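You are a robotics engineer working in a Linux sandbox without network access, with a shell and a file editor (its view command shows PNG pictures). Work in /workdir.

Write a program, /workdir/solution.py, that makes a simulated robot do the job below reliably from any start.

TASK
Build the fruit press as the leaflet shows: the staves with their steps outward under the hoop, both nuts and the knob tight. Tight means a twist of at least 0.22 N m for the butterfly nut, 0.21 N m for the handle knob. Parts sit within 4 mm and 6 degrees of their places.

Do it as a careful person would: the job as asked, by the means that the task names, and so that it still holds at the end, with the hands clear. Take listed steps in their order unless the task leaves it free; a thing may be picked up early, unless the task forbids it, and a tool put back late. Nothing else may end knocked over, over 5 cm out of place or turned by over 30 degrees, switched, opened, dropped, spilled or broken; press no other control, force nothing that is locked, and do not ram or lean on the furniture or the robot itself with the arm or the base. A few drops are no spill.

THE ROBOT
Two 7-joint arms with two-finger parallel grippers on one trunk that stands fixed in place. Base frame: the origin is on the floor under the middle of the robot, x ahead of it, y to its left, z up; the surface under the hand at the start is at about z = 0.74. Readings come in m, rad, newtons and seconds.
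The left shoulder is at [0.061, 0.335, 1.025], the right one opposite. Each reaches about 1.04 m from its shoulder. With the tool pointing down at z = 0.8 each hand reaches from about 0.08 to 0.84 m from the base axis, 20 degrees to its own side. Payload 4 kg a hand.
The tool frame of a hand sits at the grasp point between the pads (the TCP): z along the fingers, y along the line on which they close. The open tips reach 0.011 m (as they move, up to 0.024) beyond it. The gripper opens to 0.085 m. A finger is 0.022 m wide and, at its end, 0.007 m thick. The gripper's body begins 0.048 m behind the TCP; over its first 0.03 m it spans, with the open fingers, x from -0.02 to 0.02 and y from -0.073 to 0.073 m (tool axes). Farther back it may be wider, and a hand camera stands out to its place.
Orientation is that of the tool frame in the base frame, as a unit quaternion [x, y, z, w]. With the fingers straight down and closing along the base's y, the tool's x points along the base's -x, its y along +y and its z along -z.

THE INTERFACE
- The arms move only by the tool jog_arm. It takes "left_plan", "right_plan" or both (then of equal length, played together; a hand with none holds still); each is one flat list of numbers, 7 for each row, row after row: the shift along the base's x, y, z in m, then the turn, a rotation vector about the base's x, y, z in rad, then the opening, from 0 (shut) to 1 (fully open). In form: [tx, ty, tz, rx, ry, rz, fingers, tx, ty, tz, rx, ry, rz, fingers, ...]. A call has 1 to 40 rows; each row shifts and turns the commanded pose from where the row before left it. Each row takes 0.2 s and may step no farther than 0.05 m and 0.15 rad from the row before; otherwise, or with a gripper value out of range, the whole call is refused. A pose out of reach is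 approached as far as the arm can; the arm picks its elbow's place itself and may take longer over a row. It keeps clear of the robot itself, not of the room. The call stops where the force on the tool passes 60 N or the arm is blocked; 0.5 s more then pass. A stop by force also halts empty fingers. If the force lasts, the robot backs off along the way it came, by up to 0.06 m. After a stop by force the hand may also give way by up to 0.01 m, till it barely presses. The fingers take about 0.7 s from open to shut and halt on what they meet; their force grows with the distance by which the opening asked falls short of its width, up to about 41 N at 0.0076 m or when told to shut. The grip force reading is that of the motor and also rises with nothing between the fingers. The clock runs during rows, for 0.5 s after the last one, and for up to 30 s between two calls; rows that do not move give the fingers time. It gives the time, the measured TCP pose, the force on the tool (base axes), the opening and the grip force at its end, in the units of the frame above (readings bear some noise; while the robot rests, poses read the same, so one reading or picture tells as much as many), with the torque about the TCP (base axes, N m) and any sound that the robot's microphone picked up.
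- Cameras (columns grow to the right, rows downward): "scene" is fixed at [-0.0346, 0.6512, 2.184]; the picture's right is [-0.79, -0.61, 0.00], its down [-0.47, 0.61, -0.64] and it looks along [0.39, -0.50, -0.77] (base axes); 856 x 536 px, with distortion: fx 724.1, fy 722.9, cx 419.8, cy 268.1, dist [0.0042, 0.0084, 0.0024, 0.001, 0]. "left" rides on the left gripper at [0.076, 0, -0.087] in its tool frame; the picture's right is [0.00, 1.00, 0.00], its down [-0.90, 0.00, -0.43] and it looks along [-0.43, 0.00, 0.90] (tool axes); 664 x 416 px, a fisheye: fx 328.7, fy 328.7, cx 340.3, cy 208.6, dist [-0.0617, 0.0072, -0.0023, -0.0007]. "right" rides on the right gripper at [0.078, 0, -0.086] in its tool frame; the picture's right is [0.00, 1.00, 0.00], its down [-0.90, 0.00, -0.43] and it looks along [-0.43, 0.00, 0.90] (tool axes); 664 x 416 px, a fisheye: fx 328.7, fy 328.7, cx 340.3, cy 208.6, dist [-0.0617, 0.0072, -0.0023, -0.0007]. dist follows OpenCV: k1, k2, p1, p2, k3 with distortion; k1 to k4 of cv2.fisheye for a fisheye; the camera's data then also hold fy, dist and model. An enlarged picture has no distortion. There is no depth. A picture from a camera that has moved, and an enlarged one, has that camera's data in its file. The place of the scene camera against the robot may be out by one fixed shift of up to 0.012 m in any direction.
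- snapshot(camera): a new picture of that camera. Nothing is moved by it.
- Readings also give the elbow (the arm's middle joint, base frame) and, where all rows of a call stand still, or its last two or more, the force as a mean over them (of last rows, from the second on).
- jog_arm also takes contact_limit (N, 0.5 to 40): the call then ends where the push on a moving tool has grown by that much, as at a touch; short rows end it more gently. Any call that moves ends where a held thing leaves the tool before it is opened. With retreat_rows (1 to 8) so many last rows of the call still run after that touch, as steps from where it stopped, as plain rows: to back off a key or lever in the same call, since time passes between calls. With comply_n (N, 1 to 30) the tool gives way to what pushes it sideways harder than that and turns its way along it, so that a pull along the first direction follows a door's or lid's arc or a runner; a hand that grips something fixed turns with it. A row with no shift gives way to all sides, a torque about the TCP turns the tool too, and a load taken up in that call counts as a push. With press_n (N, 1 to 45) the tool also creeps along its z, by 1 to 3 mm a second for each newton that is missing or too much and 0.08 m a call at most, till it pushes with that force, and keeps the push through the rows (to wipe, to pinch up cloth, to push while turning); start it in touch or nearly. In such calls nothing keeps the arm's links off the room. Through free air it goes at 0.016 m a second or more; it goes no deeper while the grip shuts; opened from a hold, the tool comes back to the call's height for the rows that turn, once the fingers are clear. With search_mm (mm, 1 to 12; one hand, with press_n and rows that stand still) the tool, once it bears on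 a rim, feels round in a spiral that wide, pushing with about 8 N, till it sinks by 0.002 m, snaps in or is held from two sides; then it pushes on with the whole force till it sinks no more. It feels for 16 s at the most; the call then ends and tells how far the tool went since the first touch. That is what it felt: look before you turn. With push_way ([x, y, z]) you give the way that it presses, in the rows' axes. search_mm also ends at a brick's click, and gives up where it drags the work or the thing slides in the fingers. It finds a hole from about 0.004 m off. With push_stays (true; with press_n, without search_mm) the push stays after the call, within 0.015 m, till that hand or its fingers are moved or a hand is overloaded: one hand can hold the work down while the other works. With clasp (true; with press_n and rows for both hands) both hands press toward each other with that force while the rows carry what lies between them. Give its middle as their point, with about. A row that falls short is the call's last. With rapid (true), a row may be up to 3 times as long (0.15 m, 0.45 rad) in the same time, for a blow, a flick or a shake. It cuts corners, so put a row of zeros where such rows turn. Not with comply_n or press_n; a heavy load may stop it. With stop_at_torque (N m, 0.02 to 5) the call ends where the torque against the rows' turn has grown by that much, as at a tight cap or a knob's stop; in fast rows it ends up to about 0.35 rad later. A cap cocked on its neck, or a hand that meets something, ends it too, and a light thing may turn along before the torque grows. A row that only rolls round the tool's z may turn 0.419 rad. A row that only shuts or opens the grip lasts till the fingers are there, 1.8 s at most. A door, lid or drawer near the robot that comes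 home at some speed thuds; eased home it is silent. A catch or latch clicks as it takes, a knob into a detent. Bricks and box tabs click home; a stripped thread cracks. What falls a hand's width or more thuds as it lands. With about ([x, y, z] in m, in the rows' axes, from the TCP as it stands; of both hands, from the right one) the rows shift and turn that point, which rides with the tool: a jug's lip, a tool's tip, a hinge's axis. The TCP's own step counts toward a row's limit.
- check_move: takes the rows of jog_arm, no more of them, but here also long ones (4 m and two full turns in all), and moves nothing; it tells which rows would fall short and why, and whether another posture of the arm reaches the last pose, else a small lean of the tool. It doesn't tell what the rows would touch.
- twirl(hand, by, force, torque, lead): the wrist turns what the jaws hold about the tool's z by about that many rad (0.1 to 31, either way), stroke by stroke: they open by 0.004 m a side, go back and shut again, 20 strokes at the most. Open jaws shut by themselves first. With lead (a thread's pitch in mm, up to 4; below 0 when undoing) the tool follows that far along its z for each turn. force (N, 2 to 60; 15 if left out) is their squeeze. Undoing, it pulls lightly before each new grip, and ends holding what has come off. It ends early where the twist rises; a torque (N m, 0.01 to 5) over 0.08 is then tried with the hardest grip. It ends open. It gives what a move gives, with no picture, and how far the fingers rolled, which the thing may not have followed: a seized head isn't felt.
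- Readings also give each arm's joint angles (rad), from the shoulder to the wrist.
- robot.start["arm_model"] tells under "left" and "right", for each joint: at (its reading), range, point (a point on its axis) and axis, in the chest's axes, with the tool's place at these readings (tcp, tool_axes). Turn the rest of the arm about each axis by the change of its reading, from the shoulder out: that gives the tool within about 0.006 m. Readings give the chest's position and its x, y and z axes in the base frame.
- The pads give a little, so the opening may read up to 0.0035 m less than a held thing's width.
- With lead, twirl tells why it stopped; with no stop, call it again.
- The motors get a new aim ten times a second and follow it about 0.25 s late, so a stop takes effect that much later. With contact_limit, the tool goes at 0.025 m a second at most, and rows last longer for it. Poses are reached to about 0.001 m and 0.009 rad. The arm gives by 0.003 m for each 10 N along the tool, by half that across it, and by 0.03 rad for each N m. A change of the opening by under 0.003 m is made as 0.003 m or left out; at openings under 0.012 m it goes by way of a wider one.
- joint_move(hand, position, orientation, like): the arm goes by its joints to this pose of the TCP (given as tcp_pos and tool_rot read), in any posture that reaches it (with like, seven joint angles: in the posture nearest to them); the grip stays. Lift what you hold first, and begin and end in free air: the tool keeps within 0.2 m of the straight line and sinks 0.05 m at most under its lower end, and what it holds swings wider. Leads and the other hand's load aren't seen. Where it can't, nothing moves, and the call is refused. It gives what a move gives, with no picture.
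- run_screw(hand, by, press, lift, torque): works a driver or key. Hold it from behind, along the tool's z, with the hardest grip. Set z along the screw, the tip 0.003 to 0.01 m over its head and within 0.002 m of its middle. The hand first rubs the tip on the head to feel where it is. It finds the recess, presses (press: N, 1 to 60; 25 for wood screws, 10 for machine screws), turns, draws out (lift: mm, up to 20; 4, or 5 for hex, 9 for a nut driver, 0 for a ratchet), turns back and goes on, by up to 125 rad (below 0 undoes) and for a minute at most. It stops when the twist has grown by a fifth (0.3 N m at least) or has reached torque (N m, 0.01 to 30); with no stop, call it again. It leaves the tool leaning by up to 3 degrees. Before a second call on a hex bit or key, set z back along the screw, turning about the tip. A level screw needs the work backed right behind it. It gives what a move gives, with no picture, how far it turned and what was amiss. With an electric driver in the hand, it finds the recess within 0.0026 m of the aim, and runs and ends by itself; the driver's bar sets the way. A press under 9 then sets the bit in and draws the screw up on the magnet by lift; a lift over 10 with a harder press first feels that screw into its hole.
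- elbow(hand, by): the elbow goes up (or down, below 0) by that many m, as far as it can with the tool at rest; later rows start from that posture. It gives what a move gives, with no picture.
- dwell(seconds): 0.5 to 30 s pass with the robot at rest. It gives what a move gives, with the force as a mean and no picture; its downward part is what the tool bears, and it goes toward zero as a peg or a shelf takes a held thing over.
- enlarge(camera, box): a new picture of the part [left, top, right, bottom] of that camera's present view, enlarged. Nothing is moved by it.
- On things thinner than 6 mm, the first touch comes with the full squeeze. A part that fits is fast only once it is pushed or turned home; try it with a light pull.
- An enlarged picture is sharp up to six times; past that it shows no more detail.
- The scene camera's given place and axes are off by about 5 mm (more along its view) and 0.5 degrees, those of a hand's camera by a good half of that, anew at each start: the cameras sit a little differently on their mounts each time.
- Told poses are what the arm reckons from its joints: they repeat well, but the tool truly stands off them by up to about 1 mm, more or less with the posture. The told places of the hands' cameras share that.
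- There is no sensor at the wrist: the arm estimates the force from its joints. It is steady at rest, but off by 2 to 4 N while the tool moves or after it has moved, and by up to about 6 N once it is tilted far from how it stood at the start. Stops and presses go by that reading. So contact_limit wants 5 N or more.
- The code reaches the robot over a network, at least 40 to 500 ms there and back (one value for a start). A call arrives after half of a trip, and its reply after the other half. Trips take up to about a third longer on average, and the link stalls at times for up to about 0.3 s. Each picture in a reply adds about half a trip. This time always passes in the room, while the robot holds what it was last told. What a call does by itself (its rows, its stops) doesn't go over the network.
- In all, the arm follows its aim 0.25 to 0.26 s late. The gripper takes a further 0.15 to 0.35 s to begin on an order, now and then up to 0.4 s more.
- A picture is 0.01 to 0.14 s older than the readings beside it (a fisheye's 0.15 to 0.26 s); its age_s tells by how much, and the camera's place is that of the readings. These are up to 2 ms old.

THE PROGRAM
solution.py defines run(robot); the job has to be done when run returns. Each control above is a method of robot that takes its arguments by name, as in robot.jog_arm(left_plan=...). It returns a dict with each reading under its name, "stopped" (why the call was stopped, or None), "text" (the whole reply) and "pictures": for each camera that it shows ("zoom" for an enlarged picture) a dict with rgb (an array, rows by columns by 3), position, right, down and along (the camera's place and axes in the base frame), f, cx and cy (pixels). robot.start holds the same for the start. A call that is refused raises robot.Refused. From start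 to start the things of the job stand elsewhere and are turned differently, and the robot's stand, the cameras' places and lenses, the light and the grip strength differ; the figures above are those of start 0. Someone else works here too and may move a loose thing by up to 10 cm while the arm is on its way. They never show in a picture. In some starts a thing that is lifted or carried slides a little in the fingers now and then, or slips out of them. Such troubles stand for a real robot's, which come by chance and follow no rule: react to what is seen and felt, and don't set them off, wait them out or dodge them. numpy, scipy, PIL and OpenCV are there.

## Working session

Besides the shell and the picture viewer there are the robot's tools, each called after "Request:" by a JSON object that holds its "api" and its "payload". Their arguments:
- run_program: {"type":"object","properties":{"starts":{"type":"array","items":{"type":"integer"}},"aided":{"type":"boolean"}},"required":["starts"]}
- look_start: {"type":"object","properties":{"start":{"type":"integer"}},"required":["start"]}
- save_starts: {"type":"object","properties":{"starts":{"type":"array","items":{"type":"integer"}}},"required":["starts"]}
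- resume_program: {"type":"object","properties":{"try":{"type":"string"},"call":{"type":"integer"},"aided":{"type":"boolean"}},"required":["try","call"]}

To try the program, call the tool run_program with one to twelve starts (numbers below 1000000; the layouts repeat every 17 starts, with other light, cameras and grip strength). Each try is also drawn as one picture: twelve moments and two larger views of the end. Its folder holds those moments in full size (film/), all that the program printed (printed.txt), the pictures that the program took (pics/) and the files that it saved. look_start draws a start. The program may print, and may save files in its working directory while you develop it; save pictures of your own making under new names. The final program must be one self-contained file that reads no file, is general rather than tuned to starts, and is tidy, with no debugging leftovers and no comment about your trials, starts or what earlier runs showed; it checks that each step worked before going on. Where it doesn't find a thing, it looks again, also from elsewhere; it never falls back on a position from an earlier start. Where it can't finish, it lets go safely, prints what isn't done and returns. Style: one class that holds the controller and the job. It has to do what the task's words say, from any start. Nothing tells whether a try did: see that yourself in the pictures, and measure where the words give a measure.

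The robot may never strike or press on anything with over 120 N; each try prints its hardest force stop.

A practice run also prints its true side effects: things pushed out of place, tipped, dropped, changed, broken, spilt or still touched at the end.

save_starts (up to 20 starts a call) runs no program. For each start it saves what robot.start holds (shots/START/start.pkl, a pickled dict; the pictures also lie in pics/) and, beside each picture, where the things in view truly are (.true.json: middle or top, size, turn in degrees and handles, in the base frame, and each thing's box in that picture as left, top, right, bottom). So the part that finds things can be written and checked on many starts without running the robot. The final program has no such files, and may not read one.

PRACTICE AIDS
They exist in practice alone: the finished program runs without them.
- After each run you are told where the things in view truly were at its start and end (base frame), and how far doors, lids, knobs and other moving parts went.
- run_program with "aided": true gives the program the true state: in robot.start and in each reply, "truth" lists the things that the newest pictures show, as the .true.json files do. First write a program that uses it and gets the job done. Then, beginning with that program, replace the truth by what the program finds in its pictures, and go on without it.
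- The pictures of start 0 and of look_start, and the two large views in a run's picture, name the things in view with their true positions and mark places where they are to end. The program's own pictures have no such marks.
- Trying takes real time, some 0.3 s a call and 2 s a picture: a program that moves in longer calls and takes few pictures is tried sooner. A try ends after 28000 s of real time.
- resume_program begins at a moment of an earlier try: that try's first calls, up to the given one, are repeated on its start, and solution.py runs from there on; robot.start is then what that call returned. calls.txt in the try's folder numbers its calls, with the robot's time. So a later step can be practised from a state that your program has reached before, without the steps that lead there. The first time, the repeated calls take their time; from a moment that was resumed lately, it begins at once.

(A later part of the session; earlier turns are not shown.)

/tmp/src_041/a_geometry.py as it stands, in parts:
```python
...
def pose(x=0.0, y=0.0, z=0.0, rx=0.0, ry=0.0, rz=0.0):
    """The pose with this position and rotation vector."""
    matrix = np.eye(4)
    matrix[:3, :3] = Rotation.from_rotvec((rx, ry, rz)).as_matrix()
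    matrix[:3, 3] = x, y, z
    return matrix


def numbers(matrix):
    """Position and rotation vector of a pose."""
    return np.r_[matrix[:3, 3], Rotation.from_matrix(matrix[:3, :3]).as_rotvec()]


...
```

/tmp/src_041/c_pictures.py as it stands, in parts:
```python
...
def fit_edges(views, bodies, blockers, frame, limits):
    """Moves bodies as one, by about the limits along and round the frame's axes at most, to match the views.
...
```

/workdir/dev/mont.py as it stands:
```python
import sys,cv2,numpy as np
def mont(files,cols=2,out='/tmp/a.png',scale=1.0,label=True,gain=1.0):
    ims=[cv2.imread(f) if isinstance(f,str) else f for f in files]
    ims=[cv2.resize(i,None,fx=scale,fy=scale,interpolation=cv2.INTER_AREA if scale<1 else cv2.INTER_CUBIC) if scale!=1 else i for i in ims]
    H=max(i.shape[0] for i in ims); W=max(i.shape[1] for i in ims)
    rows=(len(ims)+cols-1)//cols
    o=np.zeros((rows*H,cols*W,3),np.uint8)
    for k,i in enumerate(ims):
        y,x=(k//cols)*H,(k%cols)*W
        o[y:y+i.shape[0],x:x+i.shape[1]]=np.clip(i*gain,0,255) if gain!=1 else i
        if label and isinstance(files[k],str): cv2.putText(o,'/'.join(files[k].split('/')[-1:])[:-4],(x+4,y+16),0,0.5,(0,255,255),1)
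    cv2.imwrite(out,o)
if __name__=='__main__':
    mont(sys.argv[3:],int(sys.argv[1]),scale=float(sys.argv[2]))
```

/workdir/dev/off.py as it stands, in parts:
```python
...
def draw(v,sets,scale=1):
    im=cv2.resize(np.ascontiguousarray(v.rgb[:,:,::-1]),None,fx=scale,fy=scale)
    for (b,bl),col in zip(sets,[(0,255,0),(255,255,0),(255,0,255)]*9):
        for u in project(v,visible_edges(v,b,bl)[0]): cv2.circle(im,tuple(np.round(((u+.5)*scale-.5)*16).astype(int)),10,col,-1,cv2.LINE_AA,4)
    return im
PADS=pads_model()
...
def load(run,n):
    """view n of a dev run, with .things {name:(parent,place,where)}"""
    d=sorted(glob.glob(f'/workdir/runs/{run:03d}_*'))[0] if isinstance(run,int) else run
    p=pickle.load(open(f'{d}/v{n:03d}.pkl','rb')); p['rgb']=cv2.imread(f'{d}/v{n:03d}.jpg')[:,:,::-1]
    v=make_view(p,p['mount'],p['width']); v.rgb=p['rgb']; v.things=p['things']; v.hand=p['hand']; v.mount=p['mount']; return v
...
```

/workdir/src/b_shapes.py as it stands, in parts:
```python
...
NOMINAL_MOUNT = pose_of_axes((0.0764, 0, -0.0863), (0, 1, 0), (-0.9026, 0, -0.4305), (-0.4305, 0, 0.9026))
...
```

View /tmp/a.png

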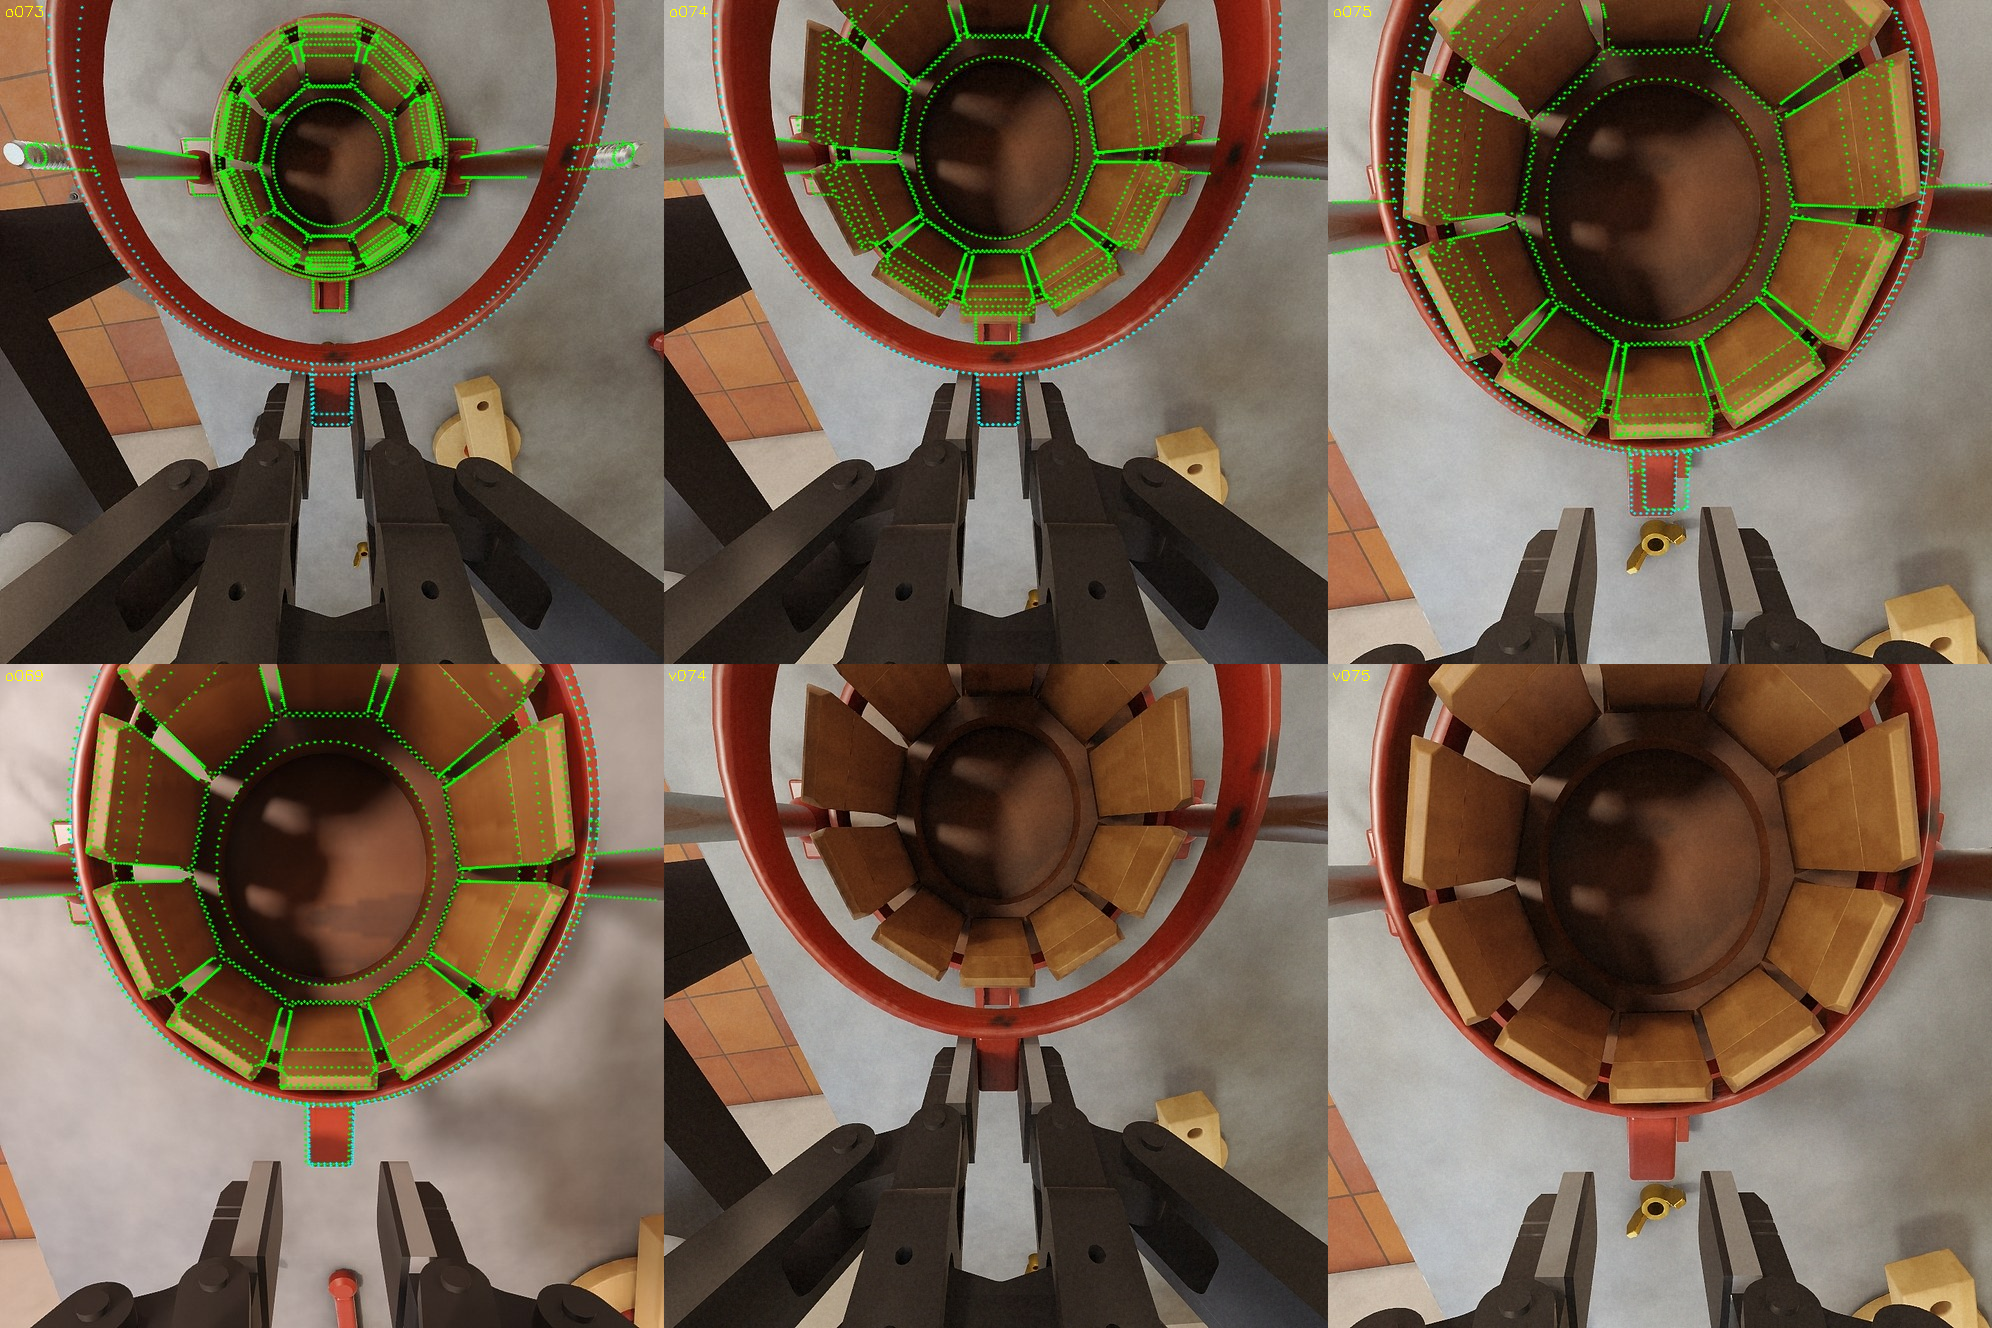

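```bash
cd /workdir; for d in runs/043_start89 runs/043_start90 runs/040_start72; do echo $d; grep -h "gap stave" $d/log.txt | tr -d '\n'; echo; grep -h "SURVEY" $d/log.txt | head -1 | cut -c1-120; done; sed -n 1,75p runs/043_start89/log.txt | cut -c1-170
```

```text
runs/043_start89
    gap stave 1 2.2    gap stave 5 1.0    gap stave 4 3.3    gap stave 2 0.9    gap stave 3 1.0    gap stave 10 8.7    gap stave 10 7.6    gap stave 10 -0.7    gap stave 9 3.2    gap stave 8 1.1    gap stave 7 1.2    gap stave 6 1.1
SURVEY edge 0.326 {'leaflet': [0.818, 0.121, -0.005], 'basin': [0.613, 0.062, -0.026], 'beam': [0.622, -0.235, 1.748], '
runs/043_start90
    gap stave 5 1.5    gap stave 10 1.4    gap stave 4 1.2    gap stave 3 1.8    gap stave 6 1.1    gap stave 7 0.2    gap stave 1 -1.2    gap stave 8 1.1    gap stave 2 0.1    gap stave 9 1.2
SURVEY edge 0.326 {'leaflet': [0.802, 0.17, -0.098], 'basin': [0.513, 0.064, 3.082], 'beam': [0.696, -0.204, 1.747], 'ra
runs/040_start72
    gap stave 1 1.1    gap stave 5 1.0    gap stave 4 1.7    gap stave 2 1.6    gap stave 3 1.3    gap stave 10 1.1    gap stave 9 1.4    gap stave 8 1.7    gap stave 7 2.4    gap stave 6 2.1
SURVEY edge 0.326 {'leaflet': [0.816, 0.121, -0.006], 'basin': [0.611, 0.062, -0.025], 'beam': [0.621, -0.237, 1.745], '
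#1 t8 jog_a r n39  [0.4197, -0.4811, 1.0812] F [1.7, -1.3, -1.1] w 0.0852 q -0.2 0.2 0.3 1.5 -0.1 1.4 -1.1 el 1.44 
#2 t10 jog_a r n2  [0.4202, -0.4796, 1.08] F [-0.4, -2.2, -0.7] w 0.0852 q -0.2 0.2 0.3 1.5 -0.0 1.4 -1.1 el 1.44 
#3 t18 jog_a l n39  [0.421, 0.4782, 1.0802] F [1.5, 1.7, -0.6] w 0.0852 q -0.3 0.2 0.1 1.5 -0.0 1.4 -1.1 el 1.44 
#4 t20 jog_a l n2  [0.4205, 0.48, 1.0789] F [1.6, 1.2, 0.6] w 0.0852 q -0.3 0.2 0.1 1.5 -0.0 1.4 -1.1 el 1.44 
#11 t24 jog_a r n3  [0.4208, -0.4806, 1.0791] F [-1.6, -2.6, 1.0] w 0.0852 q -0.2 0.2 0.3 1.5 -0.0 1.4 -1.1 el 1.44 
#12 t26 jog_a r n2  [0.4193, -0.48, 1.08] F [-0.8, -1.5, -0.2] w 0.0852 q -0.2 0.2 0.3 1.5 -0.0 1.4 -1.1 el 1.44 
#13 t29 jog_a r n14  [0.4797, -0.1001, 1.0799] F [-0.3, -1.1, 0.6] w 0.0852 q 0.5 0.4 -0.0 1.2 0.0 1.5 -2.1 el 1.41 
#15 t33 jog_a r n11  [0.6002, -0.3302, 1.0498] F [0.4, 0.3, 0.1] w 0.0852 q 0.0 0.6 0.1 1.1 -0.1 1.5 -1.5 el 1.38 
#17 t36 jog_a r n11  [0.4503, -0.4999, 1.0809] F [-2.0, 0.0, 0.8] w 0.0852 q -0.3 0.3 0.2 1.4 -0.0 1.4 -1.1 el 1.43 
#19 t38 jog_a l n3  [0.4194, 0.48, 1.0804] F [0.7, 1.4, 0.1] w 0.0852 q -0.3 0.2 0.1 1.5 -0.0 1.4 -1.1 el 1.44 
#20 t40 jog_a l n2  [0.4202, 0.4803, 1.0796] F [0.6, 0.8, -0.1] w 0.0852 q -0.3 0.2 0.1 1.5 -0.0 1.4 -1.1 el 1.44 
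#21 t44 jog_a l n15  [0.4804, 0.0504, 1.0803] F [0.2, 1.4, -0.8] w 0.0852 q 0.5 0.5 -0.2 1.1 0.1 1.5 -2.2 el 1.4 
#23 t47 jog_a l n11  [0.5985, 0.2702, 1.0505] F [0.7, 1.4, 1.0] w 0.0852 q 0.1 0.6 -0.1 1.0 0.1 1.5 -1.7 el 1.38 
#25 t51 jog_a l n11  [0.4492, 0.4697, 1.0802] F [-0.6, 1.8, -0.1] w 0.0852 q -0.4 0.2 -0.0 1.5 0.0 1.4 -1.2 el 1.43 
SURVEY edge 0.326 {'leaflet': [0.818, 0.121, -0.005], 'basin': [0.613, 0.062, -0.026], 'beam': [0.622, -0.235, 1.748], 'rack 1': [0.702, 0.297, 2.241], 'rack 2': [0.563, 
#27 t73 jog_a l n2  [0.4493, 0.4696, 1.0801] F [-0.7, 1.6, -0.1] w 0.0852 q -0.4 0.2 -0.0 1.5 0.0 1.4 -1.2 el 1.43 
#28 t78 jog_a l n22  [0.5707, 0.0138, 0.957] F [0.4, 2.2, 0.2] w 0.0631 q 0.3 0.8 -0.6 1.0 0.4 1.4 -0.1 el 1.31 
    v13 fit basin+0 ag 0.85 n 1755 d [-0.1 -1.4 -0.4 -0.7 -0.8  5.8]
#30 t81 jog_a l n6  [0.57, 0.0134, 0.8727] F [0.9, 1.5, 1.7] w 0.0631 q 0.3 0.9 -0.5 1.1 0.4 1.2 -0.1 el 1.29 
    v14 fit basin+0 ag 0.87 n 1526 d [ 0.2 -0.5 -0.5 -0.3 -0.2  2.8]
#32 t84 jog_a l n6  [0.5706, 0.0126, 0.8078] F [-0.4, 1.4, 1.0] w 0.0631 q 0.3 1.0 -0.5 1.2 0.5 1.1 -0.1 el 1.26 
    v15 fit basin+0 ag 0.85 n 1233 d [ 0.   0.2 -0.3 -0.1 -0.1 -3.9]
#34 t86 jog_a l n3 {'contact_limit': 12} [0.57, 0.0128, 0.7734] F [0.4, 1.5, 1.0] w 0.0631 q 0.3 1.0 -0.5 1.2 0.5 1.0 -0.2 el 1.25 
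#35 t89 jog_a l n1  [0.5701, 0.0125, 0.7738] F [-1.9, 1.5, 3.1] w 0.0437 q 0.3 1.0 -0.5 1.2 0.5 1.0 -0.2 el 1.25 
#36 t92 jog_a l n13  [0.4583, 0.0159, 0.7724] F [10.5, -0.1, 0.7] w 0.0425 q 0.4 0.9 -0.5 1.6 0.5 0.8 -0.4 el 1.3 
#37 t93 jog_a l n1  [0.4582, 0.0159, 0.7724] F [-1.9, 1.1, 3.3] w 0.0425 q 0.4 0.9 -0.5 1.6 0.5 0.8 -0.4 el 1.3 
#38 t94 jog_a l n1  [0.4593, 0.0163, 0.7715] F [0.5, 1.3, 1.1] w 0.0571 q 0.4 0.9 -0.5 1.6 0.5 0.8 -0.4 el 1.3 
#39 t97 jog_a l n8  [0.4587, 0.0163, 0.9576] F [0.8, -0.3, 0.0] w 0.0571 q 0.3 0.6 -0.6 1.4 0.4 1.2 -0.2 el 1.37 
    v17 fit basin+0 ag 0.84 n 1754 d [-0.4 -0.2 -0.7 -0.8 -0.5 -1.1]
    FIT stave 1 left 1.12
#42 t100 jog_a l n2  [0.4588, 0.0164, 0.9585] F [0.7, 0.5, 0.7] w 0.0571 q 0.3 0.6 -0.6 1.4 0.4 1.2 -0.2 el 1.37 
#43 t104 jog_a l n14  [0.7471, 0.2443, 0.9569] F [0.5, 0.9, 1.3] w 0.0245 q -0.0 1.1 -0.6 0.5 0.4 1.6 0.7 el 1.24 
    v18 fit rack 1+5 ag 0.85 n 328 d [-0.4  0.9  0.4 -1.   0.3  1. ]
    v18 fit stave 1+0 ag 0.86 n 89 d [ 0.   0.   0.  -0.   0.3  0.3]
    v18 fit stave 1+0 ag 0.37 n 84 d [ 0.   0.3  0.  -2.  -0.   0. ]
#45 t107 jog_a l n6  [0.7464, 0.2427, 0.8874] F [1.2, 1.8, 1.4] w 0.0245 q -0.1 1.1 -0.6 0.7 0.4 1.4 0.6 el 1.23 
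    v19 fit rack 1+5 ag 0.88 n 374 d [0.1 0.1 0.6 0.2 0.2 1.9]
#47 t110 jog_a l n3 {'contact_limit': 12} [0.7458, 0.2424, 0.8523] F [3.1, 1.0, 1.1] w 0.0245 q -0.1 1.1 -0.6 0.8 0.5 1.3 0.6 el 1.22 
#48 t112 jog_a l n1  [0.746, 0.2422, 0.8526] F [1.4, 0.4, 0.6] w 0.0065 q -0.1 1.1 -0.6 0.8 0.5 1.3 0.6 el 1.22 
#49 t113 jog_a l n2  [0.7459, 0.2424, 0.8703] F [0.6, 0.9, 0.0] w 0.0065 q -0.1 1.1 -0.6 0.7 0.4 1.3 0.6 el 1.22 
#50 t118 jog_a l n20  [0.4575, 0.0848, 1.0398] F [0.6, 2.0, -0.6] w 0.0065 q -0.1 0.6 -1.0 1.4 0.4 1.4 1.2 el 1.38 
    v20 fit basin+0 ag 0.86 n 1450 d [ 0.7  0.5 -0.9 -0.1 -0.4 -1.2]
    v20 fit stave 1+0 ag 0.76 n 178 d [-0.2 -0.1 -0.1  2.3 -0.7 -0.2]
    v20 fit stave 1+0 ag 0.74 n 178 d [-0.6 -0.1  0.2  2.1  2.2 -0.1]
#52 t121 jog_a l n10  [0.457, 0.0842, 0.8858] F [1.0, 0.2, 0.4] w 0.0065 q -0.1 0.7 -0.9 1.7 0.5 1.0 1.1 el 1.35 
    v21 fit basin+0 ag 0.88 n 986 d [-0.3 -0.1 -0.6  0.2 -0.6  0.3]
    v21 fit stave 1+0 ag 0.53 n 174 d [ 0.1 -0.   0.   0.3  1.4 -0.5]
    v21 fit stave 1+0 ag 0.72 n 167 d [ 0.1 -0.1  1.3 -0.   2.  -0.1]
    align [-0.6 -1.   7.1 -7.7  1.8 -4.1]
#54 t123 jog_a l n2  [0.4569, 0.085, 0.8791] F [-0.1, 1.1, 0.5] w 0.0065 q -0.0 0.7 -0.9 1.7 0.5 1.0 1.0 el 1.34 
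#55 t124 jog_a l n2  [0.4579, 0.0851, 0.8792] F [0.4, 1.6, 0.4] w 0.0065 q -0.0 0.7 -0.9 1.7 0.5 1.0 1.1 el 1.34 
#56 t127 jog_a l n11 {'contact_limit': 14} [0.4579, 0.0849, 0.8588] F [-0.2, 0.3, 1.4] w 0.0065 q -0.0 0.8 -0.8 1.7 0.6 1.0 1.0 el 1.33 STOP in row 10 (left hand): limit 
    gap stave 1 2.2
#57 t128 jog_a l n1  [0.4578, 0.0849, 0.8588] F [-0.2, 0.3, 0.3] w 0.018 q -0.0 0.8 -0.8 1.7 0.6 1.0 1.0 el 1.33 
#58 t130 jog_a l n5  [0.4579, 0.0846, 0.8992] F [-0.4, 1.6, -0.8] w 0.018 q -0.1 0.7 -0.9 1.6 0.5 1.0 1.1 el 1.35 
    v22 fit basin+1 ag 0.68 n 447 d [-0.1 -0.1 -0.4 -0.2 -0.1 -1.6]
    v22 fit stave 1+0 ag 0.82 n 156 d [ 0.   0.   0.1 -4.1  5.2  5.1]
    v22 fit stave 1+0 ag 0.70 n 139 d [ -0.1   0.2   3.5   2.2 -13.4  23.6]
    FIT stave 5 left 0.89
#60 t133 jog_a l n5  [0.4578, 0.0853, 0.9581] F [1.0, -0.1, 0.2] w 0.018 q -0.1 0.6 -0.9 1.5 0.4 1.2 1.1 el 1.37 
#61 t137 jog_a l n14  [0.6579, 0.3542, 0.9573] F [0.2, -0.4, 1.9] w 0.024 q -0.3 0.8 -0.5 1.0 0.4 1.4 0.7 el 1.31 
    v23 fit rack 1+4 ag 0.90 n 284 d [ 0.  -0.9  0.1 -0.7  0.   2.1]
    v23 fit stave 5+0 ag 0.88 n 136 d [-0.  -0.  -0.  -0.7 -0.2  0.7]
    v23 fit stave 5+0 ag 0.46 n 124 d [-0.   0.   0.  -0.2 -0.3  0.4]
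#63 t140 jog_a l n6  [0.6574, 0.3546, 0.8855] F [0.1, 1.6, 1.2] w 0.024 q -0.3 0.9 -0.5 1.1 0.4 1.2 0.7 el 1.3 
    v24 fit rack 1+4 ag 0.87 n 259 d [ 0.2  0.2  0.3 -0.6 -0.1  0.5]
#65 t143 jog_a l n3 {'contact_limit': 12} [0.6576, 0.3549, 0.8514] F [0.4, 0.4, 0.5] w 0.024 q -0.3 0.9 -0.5 1.2 0.4 1.2 0.7 el 1.28 
#66 t144 jog_a l n1  [0.6577, 0.3548, 0.8512] F [0.4, 0.4, 0.4] w 0.0065 q -0.3 0.9 -0.5 1.2 0.4 1.2 0.7 el 1.28 
#67 t146 jog_a l n2  [0.6581, 0.3546, 0.8689] F [0.7, 1.0, 0.2] w 0.0065 q -0.3 0.9 -0.5 1.1 0.4 1.2 0.7 el 1.29 
#68 t151 jog_a l n24  [0.4799, 0.1066, 1.0391] F [0.9, 0.8, 0.9] w 0.0065 q -0.1 0.6 -1.0 1.3 0.5 1.5 1.8 el 1.38 
    v25 fit basin+1 ag 0.81 n 1639 d [ 0.7 -0.2 -0.6 -0.6 -0.4  0.6]
    v25 fit stave 5+0 ag 0.74 n 178 d [-0.1 -0.1 -0.   0.3  0.3  0.3]
    v25 fit stave 5+0 ag 0.74 n 178 d [-0.3 -0.1  0.2  0.2  2.5  0.3]
#70 t155 jog_a l n10  [0.4801, 0.1069, 0.8849] F [0.5, 0.4, 0.2] w 0.0065 q -0.1 0.8 -0.9 1.6 0.7 1.1 1.6 el 1.33 
    v26 fit basin+1 ag 0.81 n 1316 d [-0.2 -0.  -0.8 -1.3 -1.5 -0.9]
```

```bash
cd /workdir/dev; cat > /tmp/m.py <<'E'
from off import *
import os
for d in sorted(glob.glob('/workdir/runs/04[03]_*'))+sorted(glob.glob('/workdir/runs/03[5-9]_*')):
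    out=[]
    for n in (7,10):
        try: p=pickle.load(open(f'{d}/v{n:03d}.pkl','rb'))
        except Exception as e: continue
        out.append(p['hand'][0]+str(np.round(numbers(inv(NOMINAL_MOUNT)@p['mount'])*1000,1)))
    print(os.path.basename(d),*out)
E
PYTHONPATH=. python3 /tmp/m.py; ls ../runs/043_start89 | head -80 | tr '\n' ' '; sed -n 110,160p ../src/b_shapes.py
```

```text
calls.txt film film.png log.txt o013.jpg o014.jpg o015.jpg o017.jpg o018.jpg o019.jpg o020.jpg o021.jpg o022.jpg o023.jpg o024.jpg o025.jpg o026.jpg o027.jpg o028.jpg o029.jpg o030.jpg o031.jpg o032.jpg o033.jpg o034.jpg o035.jpg o036.jpg o037.jpg o038.jpg o039.jpg o040.jpg o041.jpg o042.jpg o043.jpg o044.jpg o045.jpg o046.jpg o047.jpg o048.jpg o049.jpg o050.jpg o051.jpg o052.jpg o053.jpg o054.jpg o055.jpg o056.jpg o057.jpg o058.jpg o059.jpg o060.jpg o061.jpg o062.jpg o063.jpg o064.jpg o065.jpg o066.jpg o067.jpg o068.jpg o069.jpg o070.jpg o071.jpg o072.jpg o073.jpg o074.jpg o075.jpg o076.jpg o077.jpg o078.jpg o079.jpg o080.jpg o081.jpg o082.jpg o083.jpg o084.jpg o085.jpg o086.jpg o093.jpg o094.jpg o101.jpg         pieces += [lathe([(40, -300), (40, -96)], corners=12), box(38, 102, -14, 14, -118, -80),
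                   box(-56, -30, -20, 20, -118, -82), box(0, 83, -56, 56, -167, -142)]
    return model(pieces, 6)


def pads_model():
    """The wide-open pads in detail, from which a hand camera learns how it sits on its mount."""
    arc = [(6.3 + 4.7 * np.cos(angle), 6.3 + 4.7 * np.sin(angle)) for angle in np.linspace(0, np.pi / 2, 5)]
    outline = [(-11, -26.4), (11, -26.4)] + arc + [(-x, z) for x, z in reversed(arc)]
    pieces = []
    for end in BOTH_ENDS:
        pieces += [plate(outline, 44.16, 49.2, sides=False, turn=end),
                   plate(outline, 42.6, 44.16, rims=[1], sides=False, turn=end)]
    for piece in pieces:
        piece.edges = piece.edges[np.maximum(piece.edges[:, 2], piece.edges[:, 5]) > -20 * MM]
    return model(pieces, 1)


def strain(hand, tool):
    """How awkward a pose is for the arm with its elbow up; infinite where it is out of reach or bounds."""
    wrist = tool[:3, 3] - WRIST_TO_TCP * tool[:3, 2] - SHOULDER[hand]
    stretch, tilt = norm(wrist), np.arccos(np.clip(-tool[2, 2], -1, 1))
    if not 0.3 < stretch < 0.728 or tilt > 58 * DEG or SIDE[hand] * tool[1, 3] < -0.32:
        return np.inf
    outward = wrist / stretch
    foot = (UPPER_ARM ** 2 - FOREARM ** 2 + stretch ** 2) / (2 * stretch)
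    elbow = foot * outward + np.sqrt(UPPER_ARM ** 2 - foot ** 2) * unit((0, 0, 1) - outward[2] * outward)
    forearm = unit(wrist - elbow) @ tool[:3, :3]
    bend, roll = np.arccos(forearm[2]), abs(heading(forearm))
    bent_down = np.cross(unit(wrist - elbow), tool[:3, 2]) @ unit(np.cross((0, 0, 1), outward))
    if bent_down < 0.33 or bend > 1.97 or roll > 2.65:
        return np.inf
    return 1.5 * tilt + 0.1 * roll + 2 * max(0, roll - 2.1) + 30 * max(0, stretch - 0.69) + 3 * max(0, bend - 1.85)


def tool_at(arm, angles):
    """The pose of an arm's tool, in the chest's frame, at these joint angles."""
    place = np.eye(4)
    for point, axis, turn in zip(np.array(arm["point"]), np.array(arm["axis"]), angles - arm["at"]):
        place = place @ pose(*point, *axis * turn) @ pose(*-point)
    return place @ pose_of_axes(arm["tcp"], *arm["tool_axes"])


def drawn_in(hand, tool):
    """The pose itself if the arm reaches it, or else the first that it does on the way to its shoulder."""
    inward = unit((SHOULDER[hand] - tool[:3, 3]) * (1, 1, 0))
    nearer = (pose(*inward * distance) @ tool for distance in np.arange(0, 0.25, 0.005))
    return next((option for option in nearer if np.isfinite(strain(hand, option))), tool)


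def ascent(hand, tool, height):Traceback (most recent call last):
  File "/tmp/m.py", line 1, in <module>
    from off import *
  File "/workdir/dev/off.py", line 2, in <module>
    exec(''.join(open(f).read() for f in sorted(glob.glob('/workdir/src/[a-c]_*.py'))))
    ~~~~^^^^^^^^^^^^^^^^^^^^^^^^^^^^^^^^^^^^^^^^^^^^^^^^^^^^^^^^^^^^^^^^^^^^^^^^^^^^^^^
  File "<string>", line 14, in <module>
ModuleNotFoundError: No module named 'cv2'
```

```bash
cd /workdir/dev; cp /tmp/m.py m.py; python3 m.py
```

```text
040_start52 l[-1.6  3.6  2.8 -0.9 -1.5 -3.5] r[-2.3 -0.7  5.2  2.3 -0.1  0.1]
040_start56 r[-2.7  1.3  0.3  0.1 -4.  -2.9] l[-1.7 -2.6  3.6  0.5  3.   3.3]
040_start63 l[-1.8  3.7 -3.6 -2.1  3.1  5.2] r[-0.9 -1.2 -4.7 -1.7 -2.5  1.7]
040_start64 r[ 0.8 -1.7  1.2 -0.4 -1.7 -2.1] l[ 1.9 -0.4 -6.4 -0.1  0.6 -2.4]
040_start65 l[-0.5  1.8  4.9 -0.5  0.4  3.7] r[-0.7  1.6  1.3 -1.3  1.1  2.1]
040_start66 r[ 1.7  1.9  1.1 -1.3 -2.   2.7] l[ 1.1  0.4 -1.1 -2.4 -0.  -0.2]
040_start67 r[-0.1  2.2  2.5  0.6  2.4  1.5] l[ 1.  -1.  -4.8 -0.1  1.8  3.1]
040_start68 l[-0.6 -2.   3.7  0.5  0.6 -1.9] r[-0.8  2.4  1.9 -1.5 -5.  -0.2]
040_start69 r[ 2.9  0.9 -1.  -0.7  3.1  0.5] l[ 1.7  1.6  1.6 -1.2 -2.1 -3.4]
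040_start70 r[ 1.2 -1.9  0.4 -0.5 -0.3  3.3] l[ 1.7  1.3  5.2 -1.   1.6 -0.4]
040_start71 l[ 2.1  0.3  0.   1.8  1.1 -2.3] r[-2.1  0.5 -1.5 -0.2  0.8  5.8]
040_start72 r[-2.7 -0.1 -7.2 -1.1 -6.1 -0.5] l[ 0.6  2.4 -1.3 -0.6  0.6  3.2]
043_start134 l[ 0.3 -0.  -0.9 -0.6  1.6  0.7] r[ 2.1  1.1 -3.4 -0.8  2.   3.2]
043_start135 r[ 0.2 -0.2 -4.2 -1.8 -0.2  3.6] l[ 0.6  3.6  4.1  0.3 -2.1 -3.4]
043_start85 l[ 1.1  0.3  1.3 -1.2 -0.7 -0.1] r[ 1.1  0.8 -1.8  1.2 -0.3  2.7]
043_start86 l[ 0.  -0.9  3.3 -1.2  2.  -1.5] r[-1.5 -0.5  2.3 -0.2  1.1  0.7]
043_start87 l[ 0.2  0.3 -3.2 -0.4 -0.   2.3] r[ 0.5  1.7 -3.1 -0.9  0.8  1.6]
043_start88 r[ 2.6 -1.5 -3.9 -0.4 -3.5 -2.2] l[-2.9  1.5 -1.4 -1.7  0.5  1.6]
043_start89 r[-0.5  4.9  1.5  0.2  0.4  2.9] l[-3.2 -1.  -2.5 -0.6  0.5 -0.8]
043_start90 r[-2.2  0.4  3.6  1.8 -1.9 -2.3] l[-2.   1.3 -3.  -0.9 -0.3 -0.8]
043_start91 r[ 0.6 -1.1 -2.2 -0.7 -3.2 -4.2] l[ 1.3 -1.4  0.7 -1.7  1.2  3. ]
043_start92 r[ 1.4 -0.6 -2.4 -0.7 -0.   4. ] l[-1.2  1.1 -0.  -0.9  0.4 -2.7]
043_start93 l[-2.8  0.2 -2.4  0.6  2.4  0.2] r[ 1.3  0.7  3.2  0.9 -0.3 -0.3]
043_start94 r[ 3.3 -3.5 -8.1 -0.1 -2.2  0. ] l[ 1.8  0.1  3.4 -0.8  1.2  5.7]
035_start12
036_start51 r[-0.  -0.2  4.7  0.8  1.5 -1.1] l[-0.   1.5 -1.6  0.2  0.8 -0. ]
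036_start52
036_start53 l[-1.  -3.1 -3.  -0.8  1.5  0.4] r[ 2.1 -0.6 -3.1 -1.   1.8  4.2]
036_start54 l[ 2.4  1.3 -1.8 -2.4  0.5  0.4] r[-2.8  3.1  1.1  0.8  2.   4.7]
036_start55 r[-1.4  1.1  4.6 -0.1 -3.   0.9] l[-0.2  0.6  1.8  2.8  2.6 -0.2]
036_start56 r[-2.7  1.3  0.3  0.2 -3.9 -2.8] l[-1.7 -2.6  3.5  0.4  2.8  3.4]
036_start57 r[ 3.7  2.4  4.2 -0.1  1.3 -0.8] l[ 2.   2.  -1.2 -1.6 -0.1 -3.8]
036_start58 r[ 2.6 -2.9 -1.9  0.   1.   4.8] l[ 1.1  0.7 -1.7 -2.9 -3.8 -4. ]
036_start59 r[ 2.4  1.5  3.5 -1.3 -3.5 -3.5] l[-0.4 -0.2 -2.2 -0.   1.1 -3.2]
036_start60 l[ 2.8 -1.8 -1.3  1.4  2.3  1.2] r[ 2.  -0.5 -5.  -1.7  0.6  5.2]
036_start61 r[ 0.3 -0.4 -3.1 -0.8 -0.7  2.6] l[ 0.3  0.4  1.6 -0.2  2.7  1.8]
036_start62 l[ 1.3  0.1  4.5  0.6  0.5 -0.5] r[ 0.1 -0.3 -0.1  1.7  1.2  1.8]
038_start53 l[-1.  -3.1 -3.  -0.8  1.5  0.4] l[-1.  -3.1 -3.  -0.8  1.5  0.4]
039_start53 l[-1.  -3.1 -3.  -0.8  1.5  0.4] l[-1.  -3.1 -3.  -0.8  1.5  0.4]
```

```bash
cd /workdir/dev; cat > m.py <<'E'
from off import *
d='/workdir/runs/043_start89'
vs=[load(d,n) for n in range(1,7)]
print([v.hand for v in vs])
final=load(d,7).mount
vr=[v for v in vs if v.hand=='right']
ims=[]
for v in vr:
    v.camera=final
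    ims.append(draw(v,[([(PADS,np.eye(4))],[])]))
for start in ([0,0,0],[0,0,.006],[0,0,-.006],[0,0,.012],[0,-.003,.008]):
    mount=NOMINAL_MOUNT@pose(*start)
    for k,lim in ((1,(.007,)*3+(.008,)*3),(2,(.002,)*3+(.01,)*3),(3,(.002,)*3+(.01,)*3)):
        for v in vr: v.camera=mount
        m,sc=fit_edges(vr[:k],[(PADS,np.eye(4))],lambda v:[],mount,lim); mount=inv(m)@mount
        print(start,k,np.round(numbers(inv(NOMINAL_MOUNT)@mount)*1000,1),round(sc,2))
cv2.imwrite('/tmp/a.png',np.hstack(ims))
E
python3 m.py
```

```text
['left', 'left', 'left', 'right', 'right', 'right']
[0, 0, 0] 1 [-0.6  4.9  1.4 -0.5  0.   0.4] 0.68
[0, 0, 0] 2 [-0.5  4.9  1.4 -0.2  0.2  1.4] 0.8
[0, 0, 0] 3 [-0.5  4.8  1.6  0.2  0.4  2.7] 0.75
[0, 0, 0.006] 1 [-0.6  1.2  9.2 -0.   1.   2.5] 0.89
[0, 0, 0.006] 2 [-0.4  1.2  9.1 -0.6  1.1  4.7] 0.94
[0, 0, 0.006] 3 [-0.4  1.2  9.1 -0.5  0.9  6.4] 0.99
[0, 0, -0.006] 1 [-0.6  5.6 -0.1 -0.5 -0.3  0. ] 0.62
[0, 0, -0.006] 2 [-0.5  5.5  0.1  0.1 -0.6  0.3] 0.79
[0, 0, -0.006] 3 [-0.5  5.5  0.2  0.6 -0.8  0.8] 0.72
[0, 0, 0.012] 1 [-0.6  1.   9.6 -0.2  0.4  1.3] 0.84
[0, 0, 0.012] 2 [-0.5  1.2  9.2 -1.2  1.2  4.3] 0.95
[0, 0, 0.012] 3 [-0.4  1.1  9.1 -1.   0.9  6.3] 0.98
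[0, -0.003, 0.008] 1 [-0.6  1.   9.5 -0.4  0.6  1.8] 0.83
[0, -0.003, 0.008] 2 [-0.5  1.2  9.1 -1.2  1.2  4.4] 0.95
[0, -0.003, 0.008] 3 [-0.4  1.1  9.1 -1.   0.9  6.4] 0.98
```

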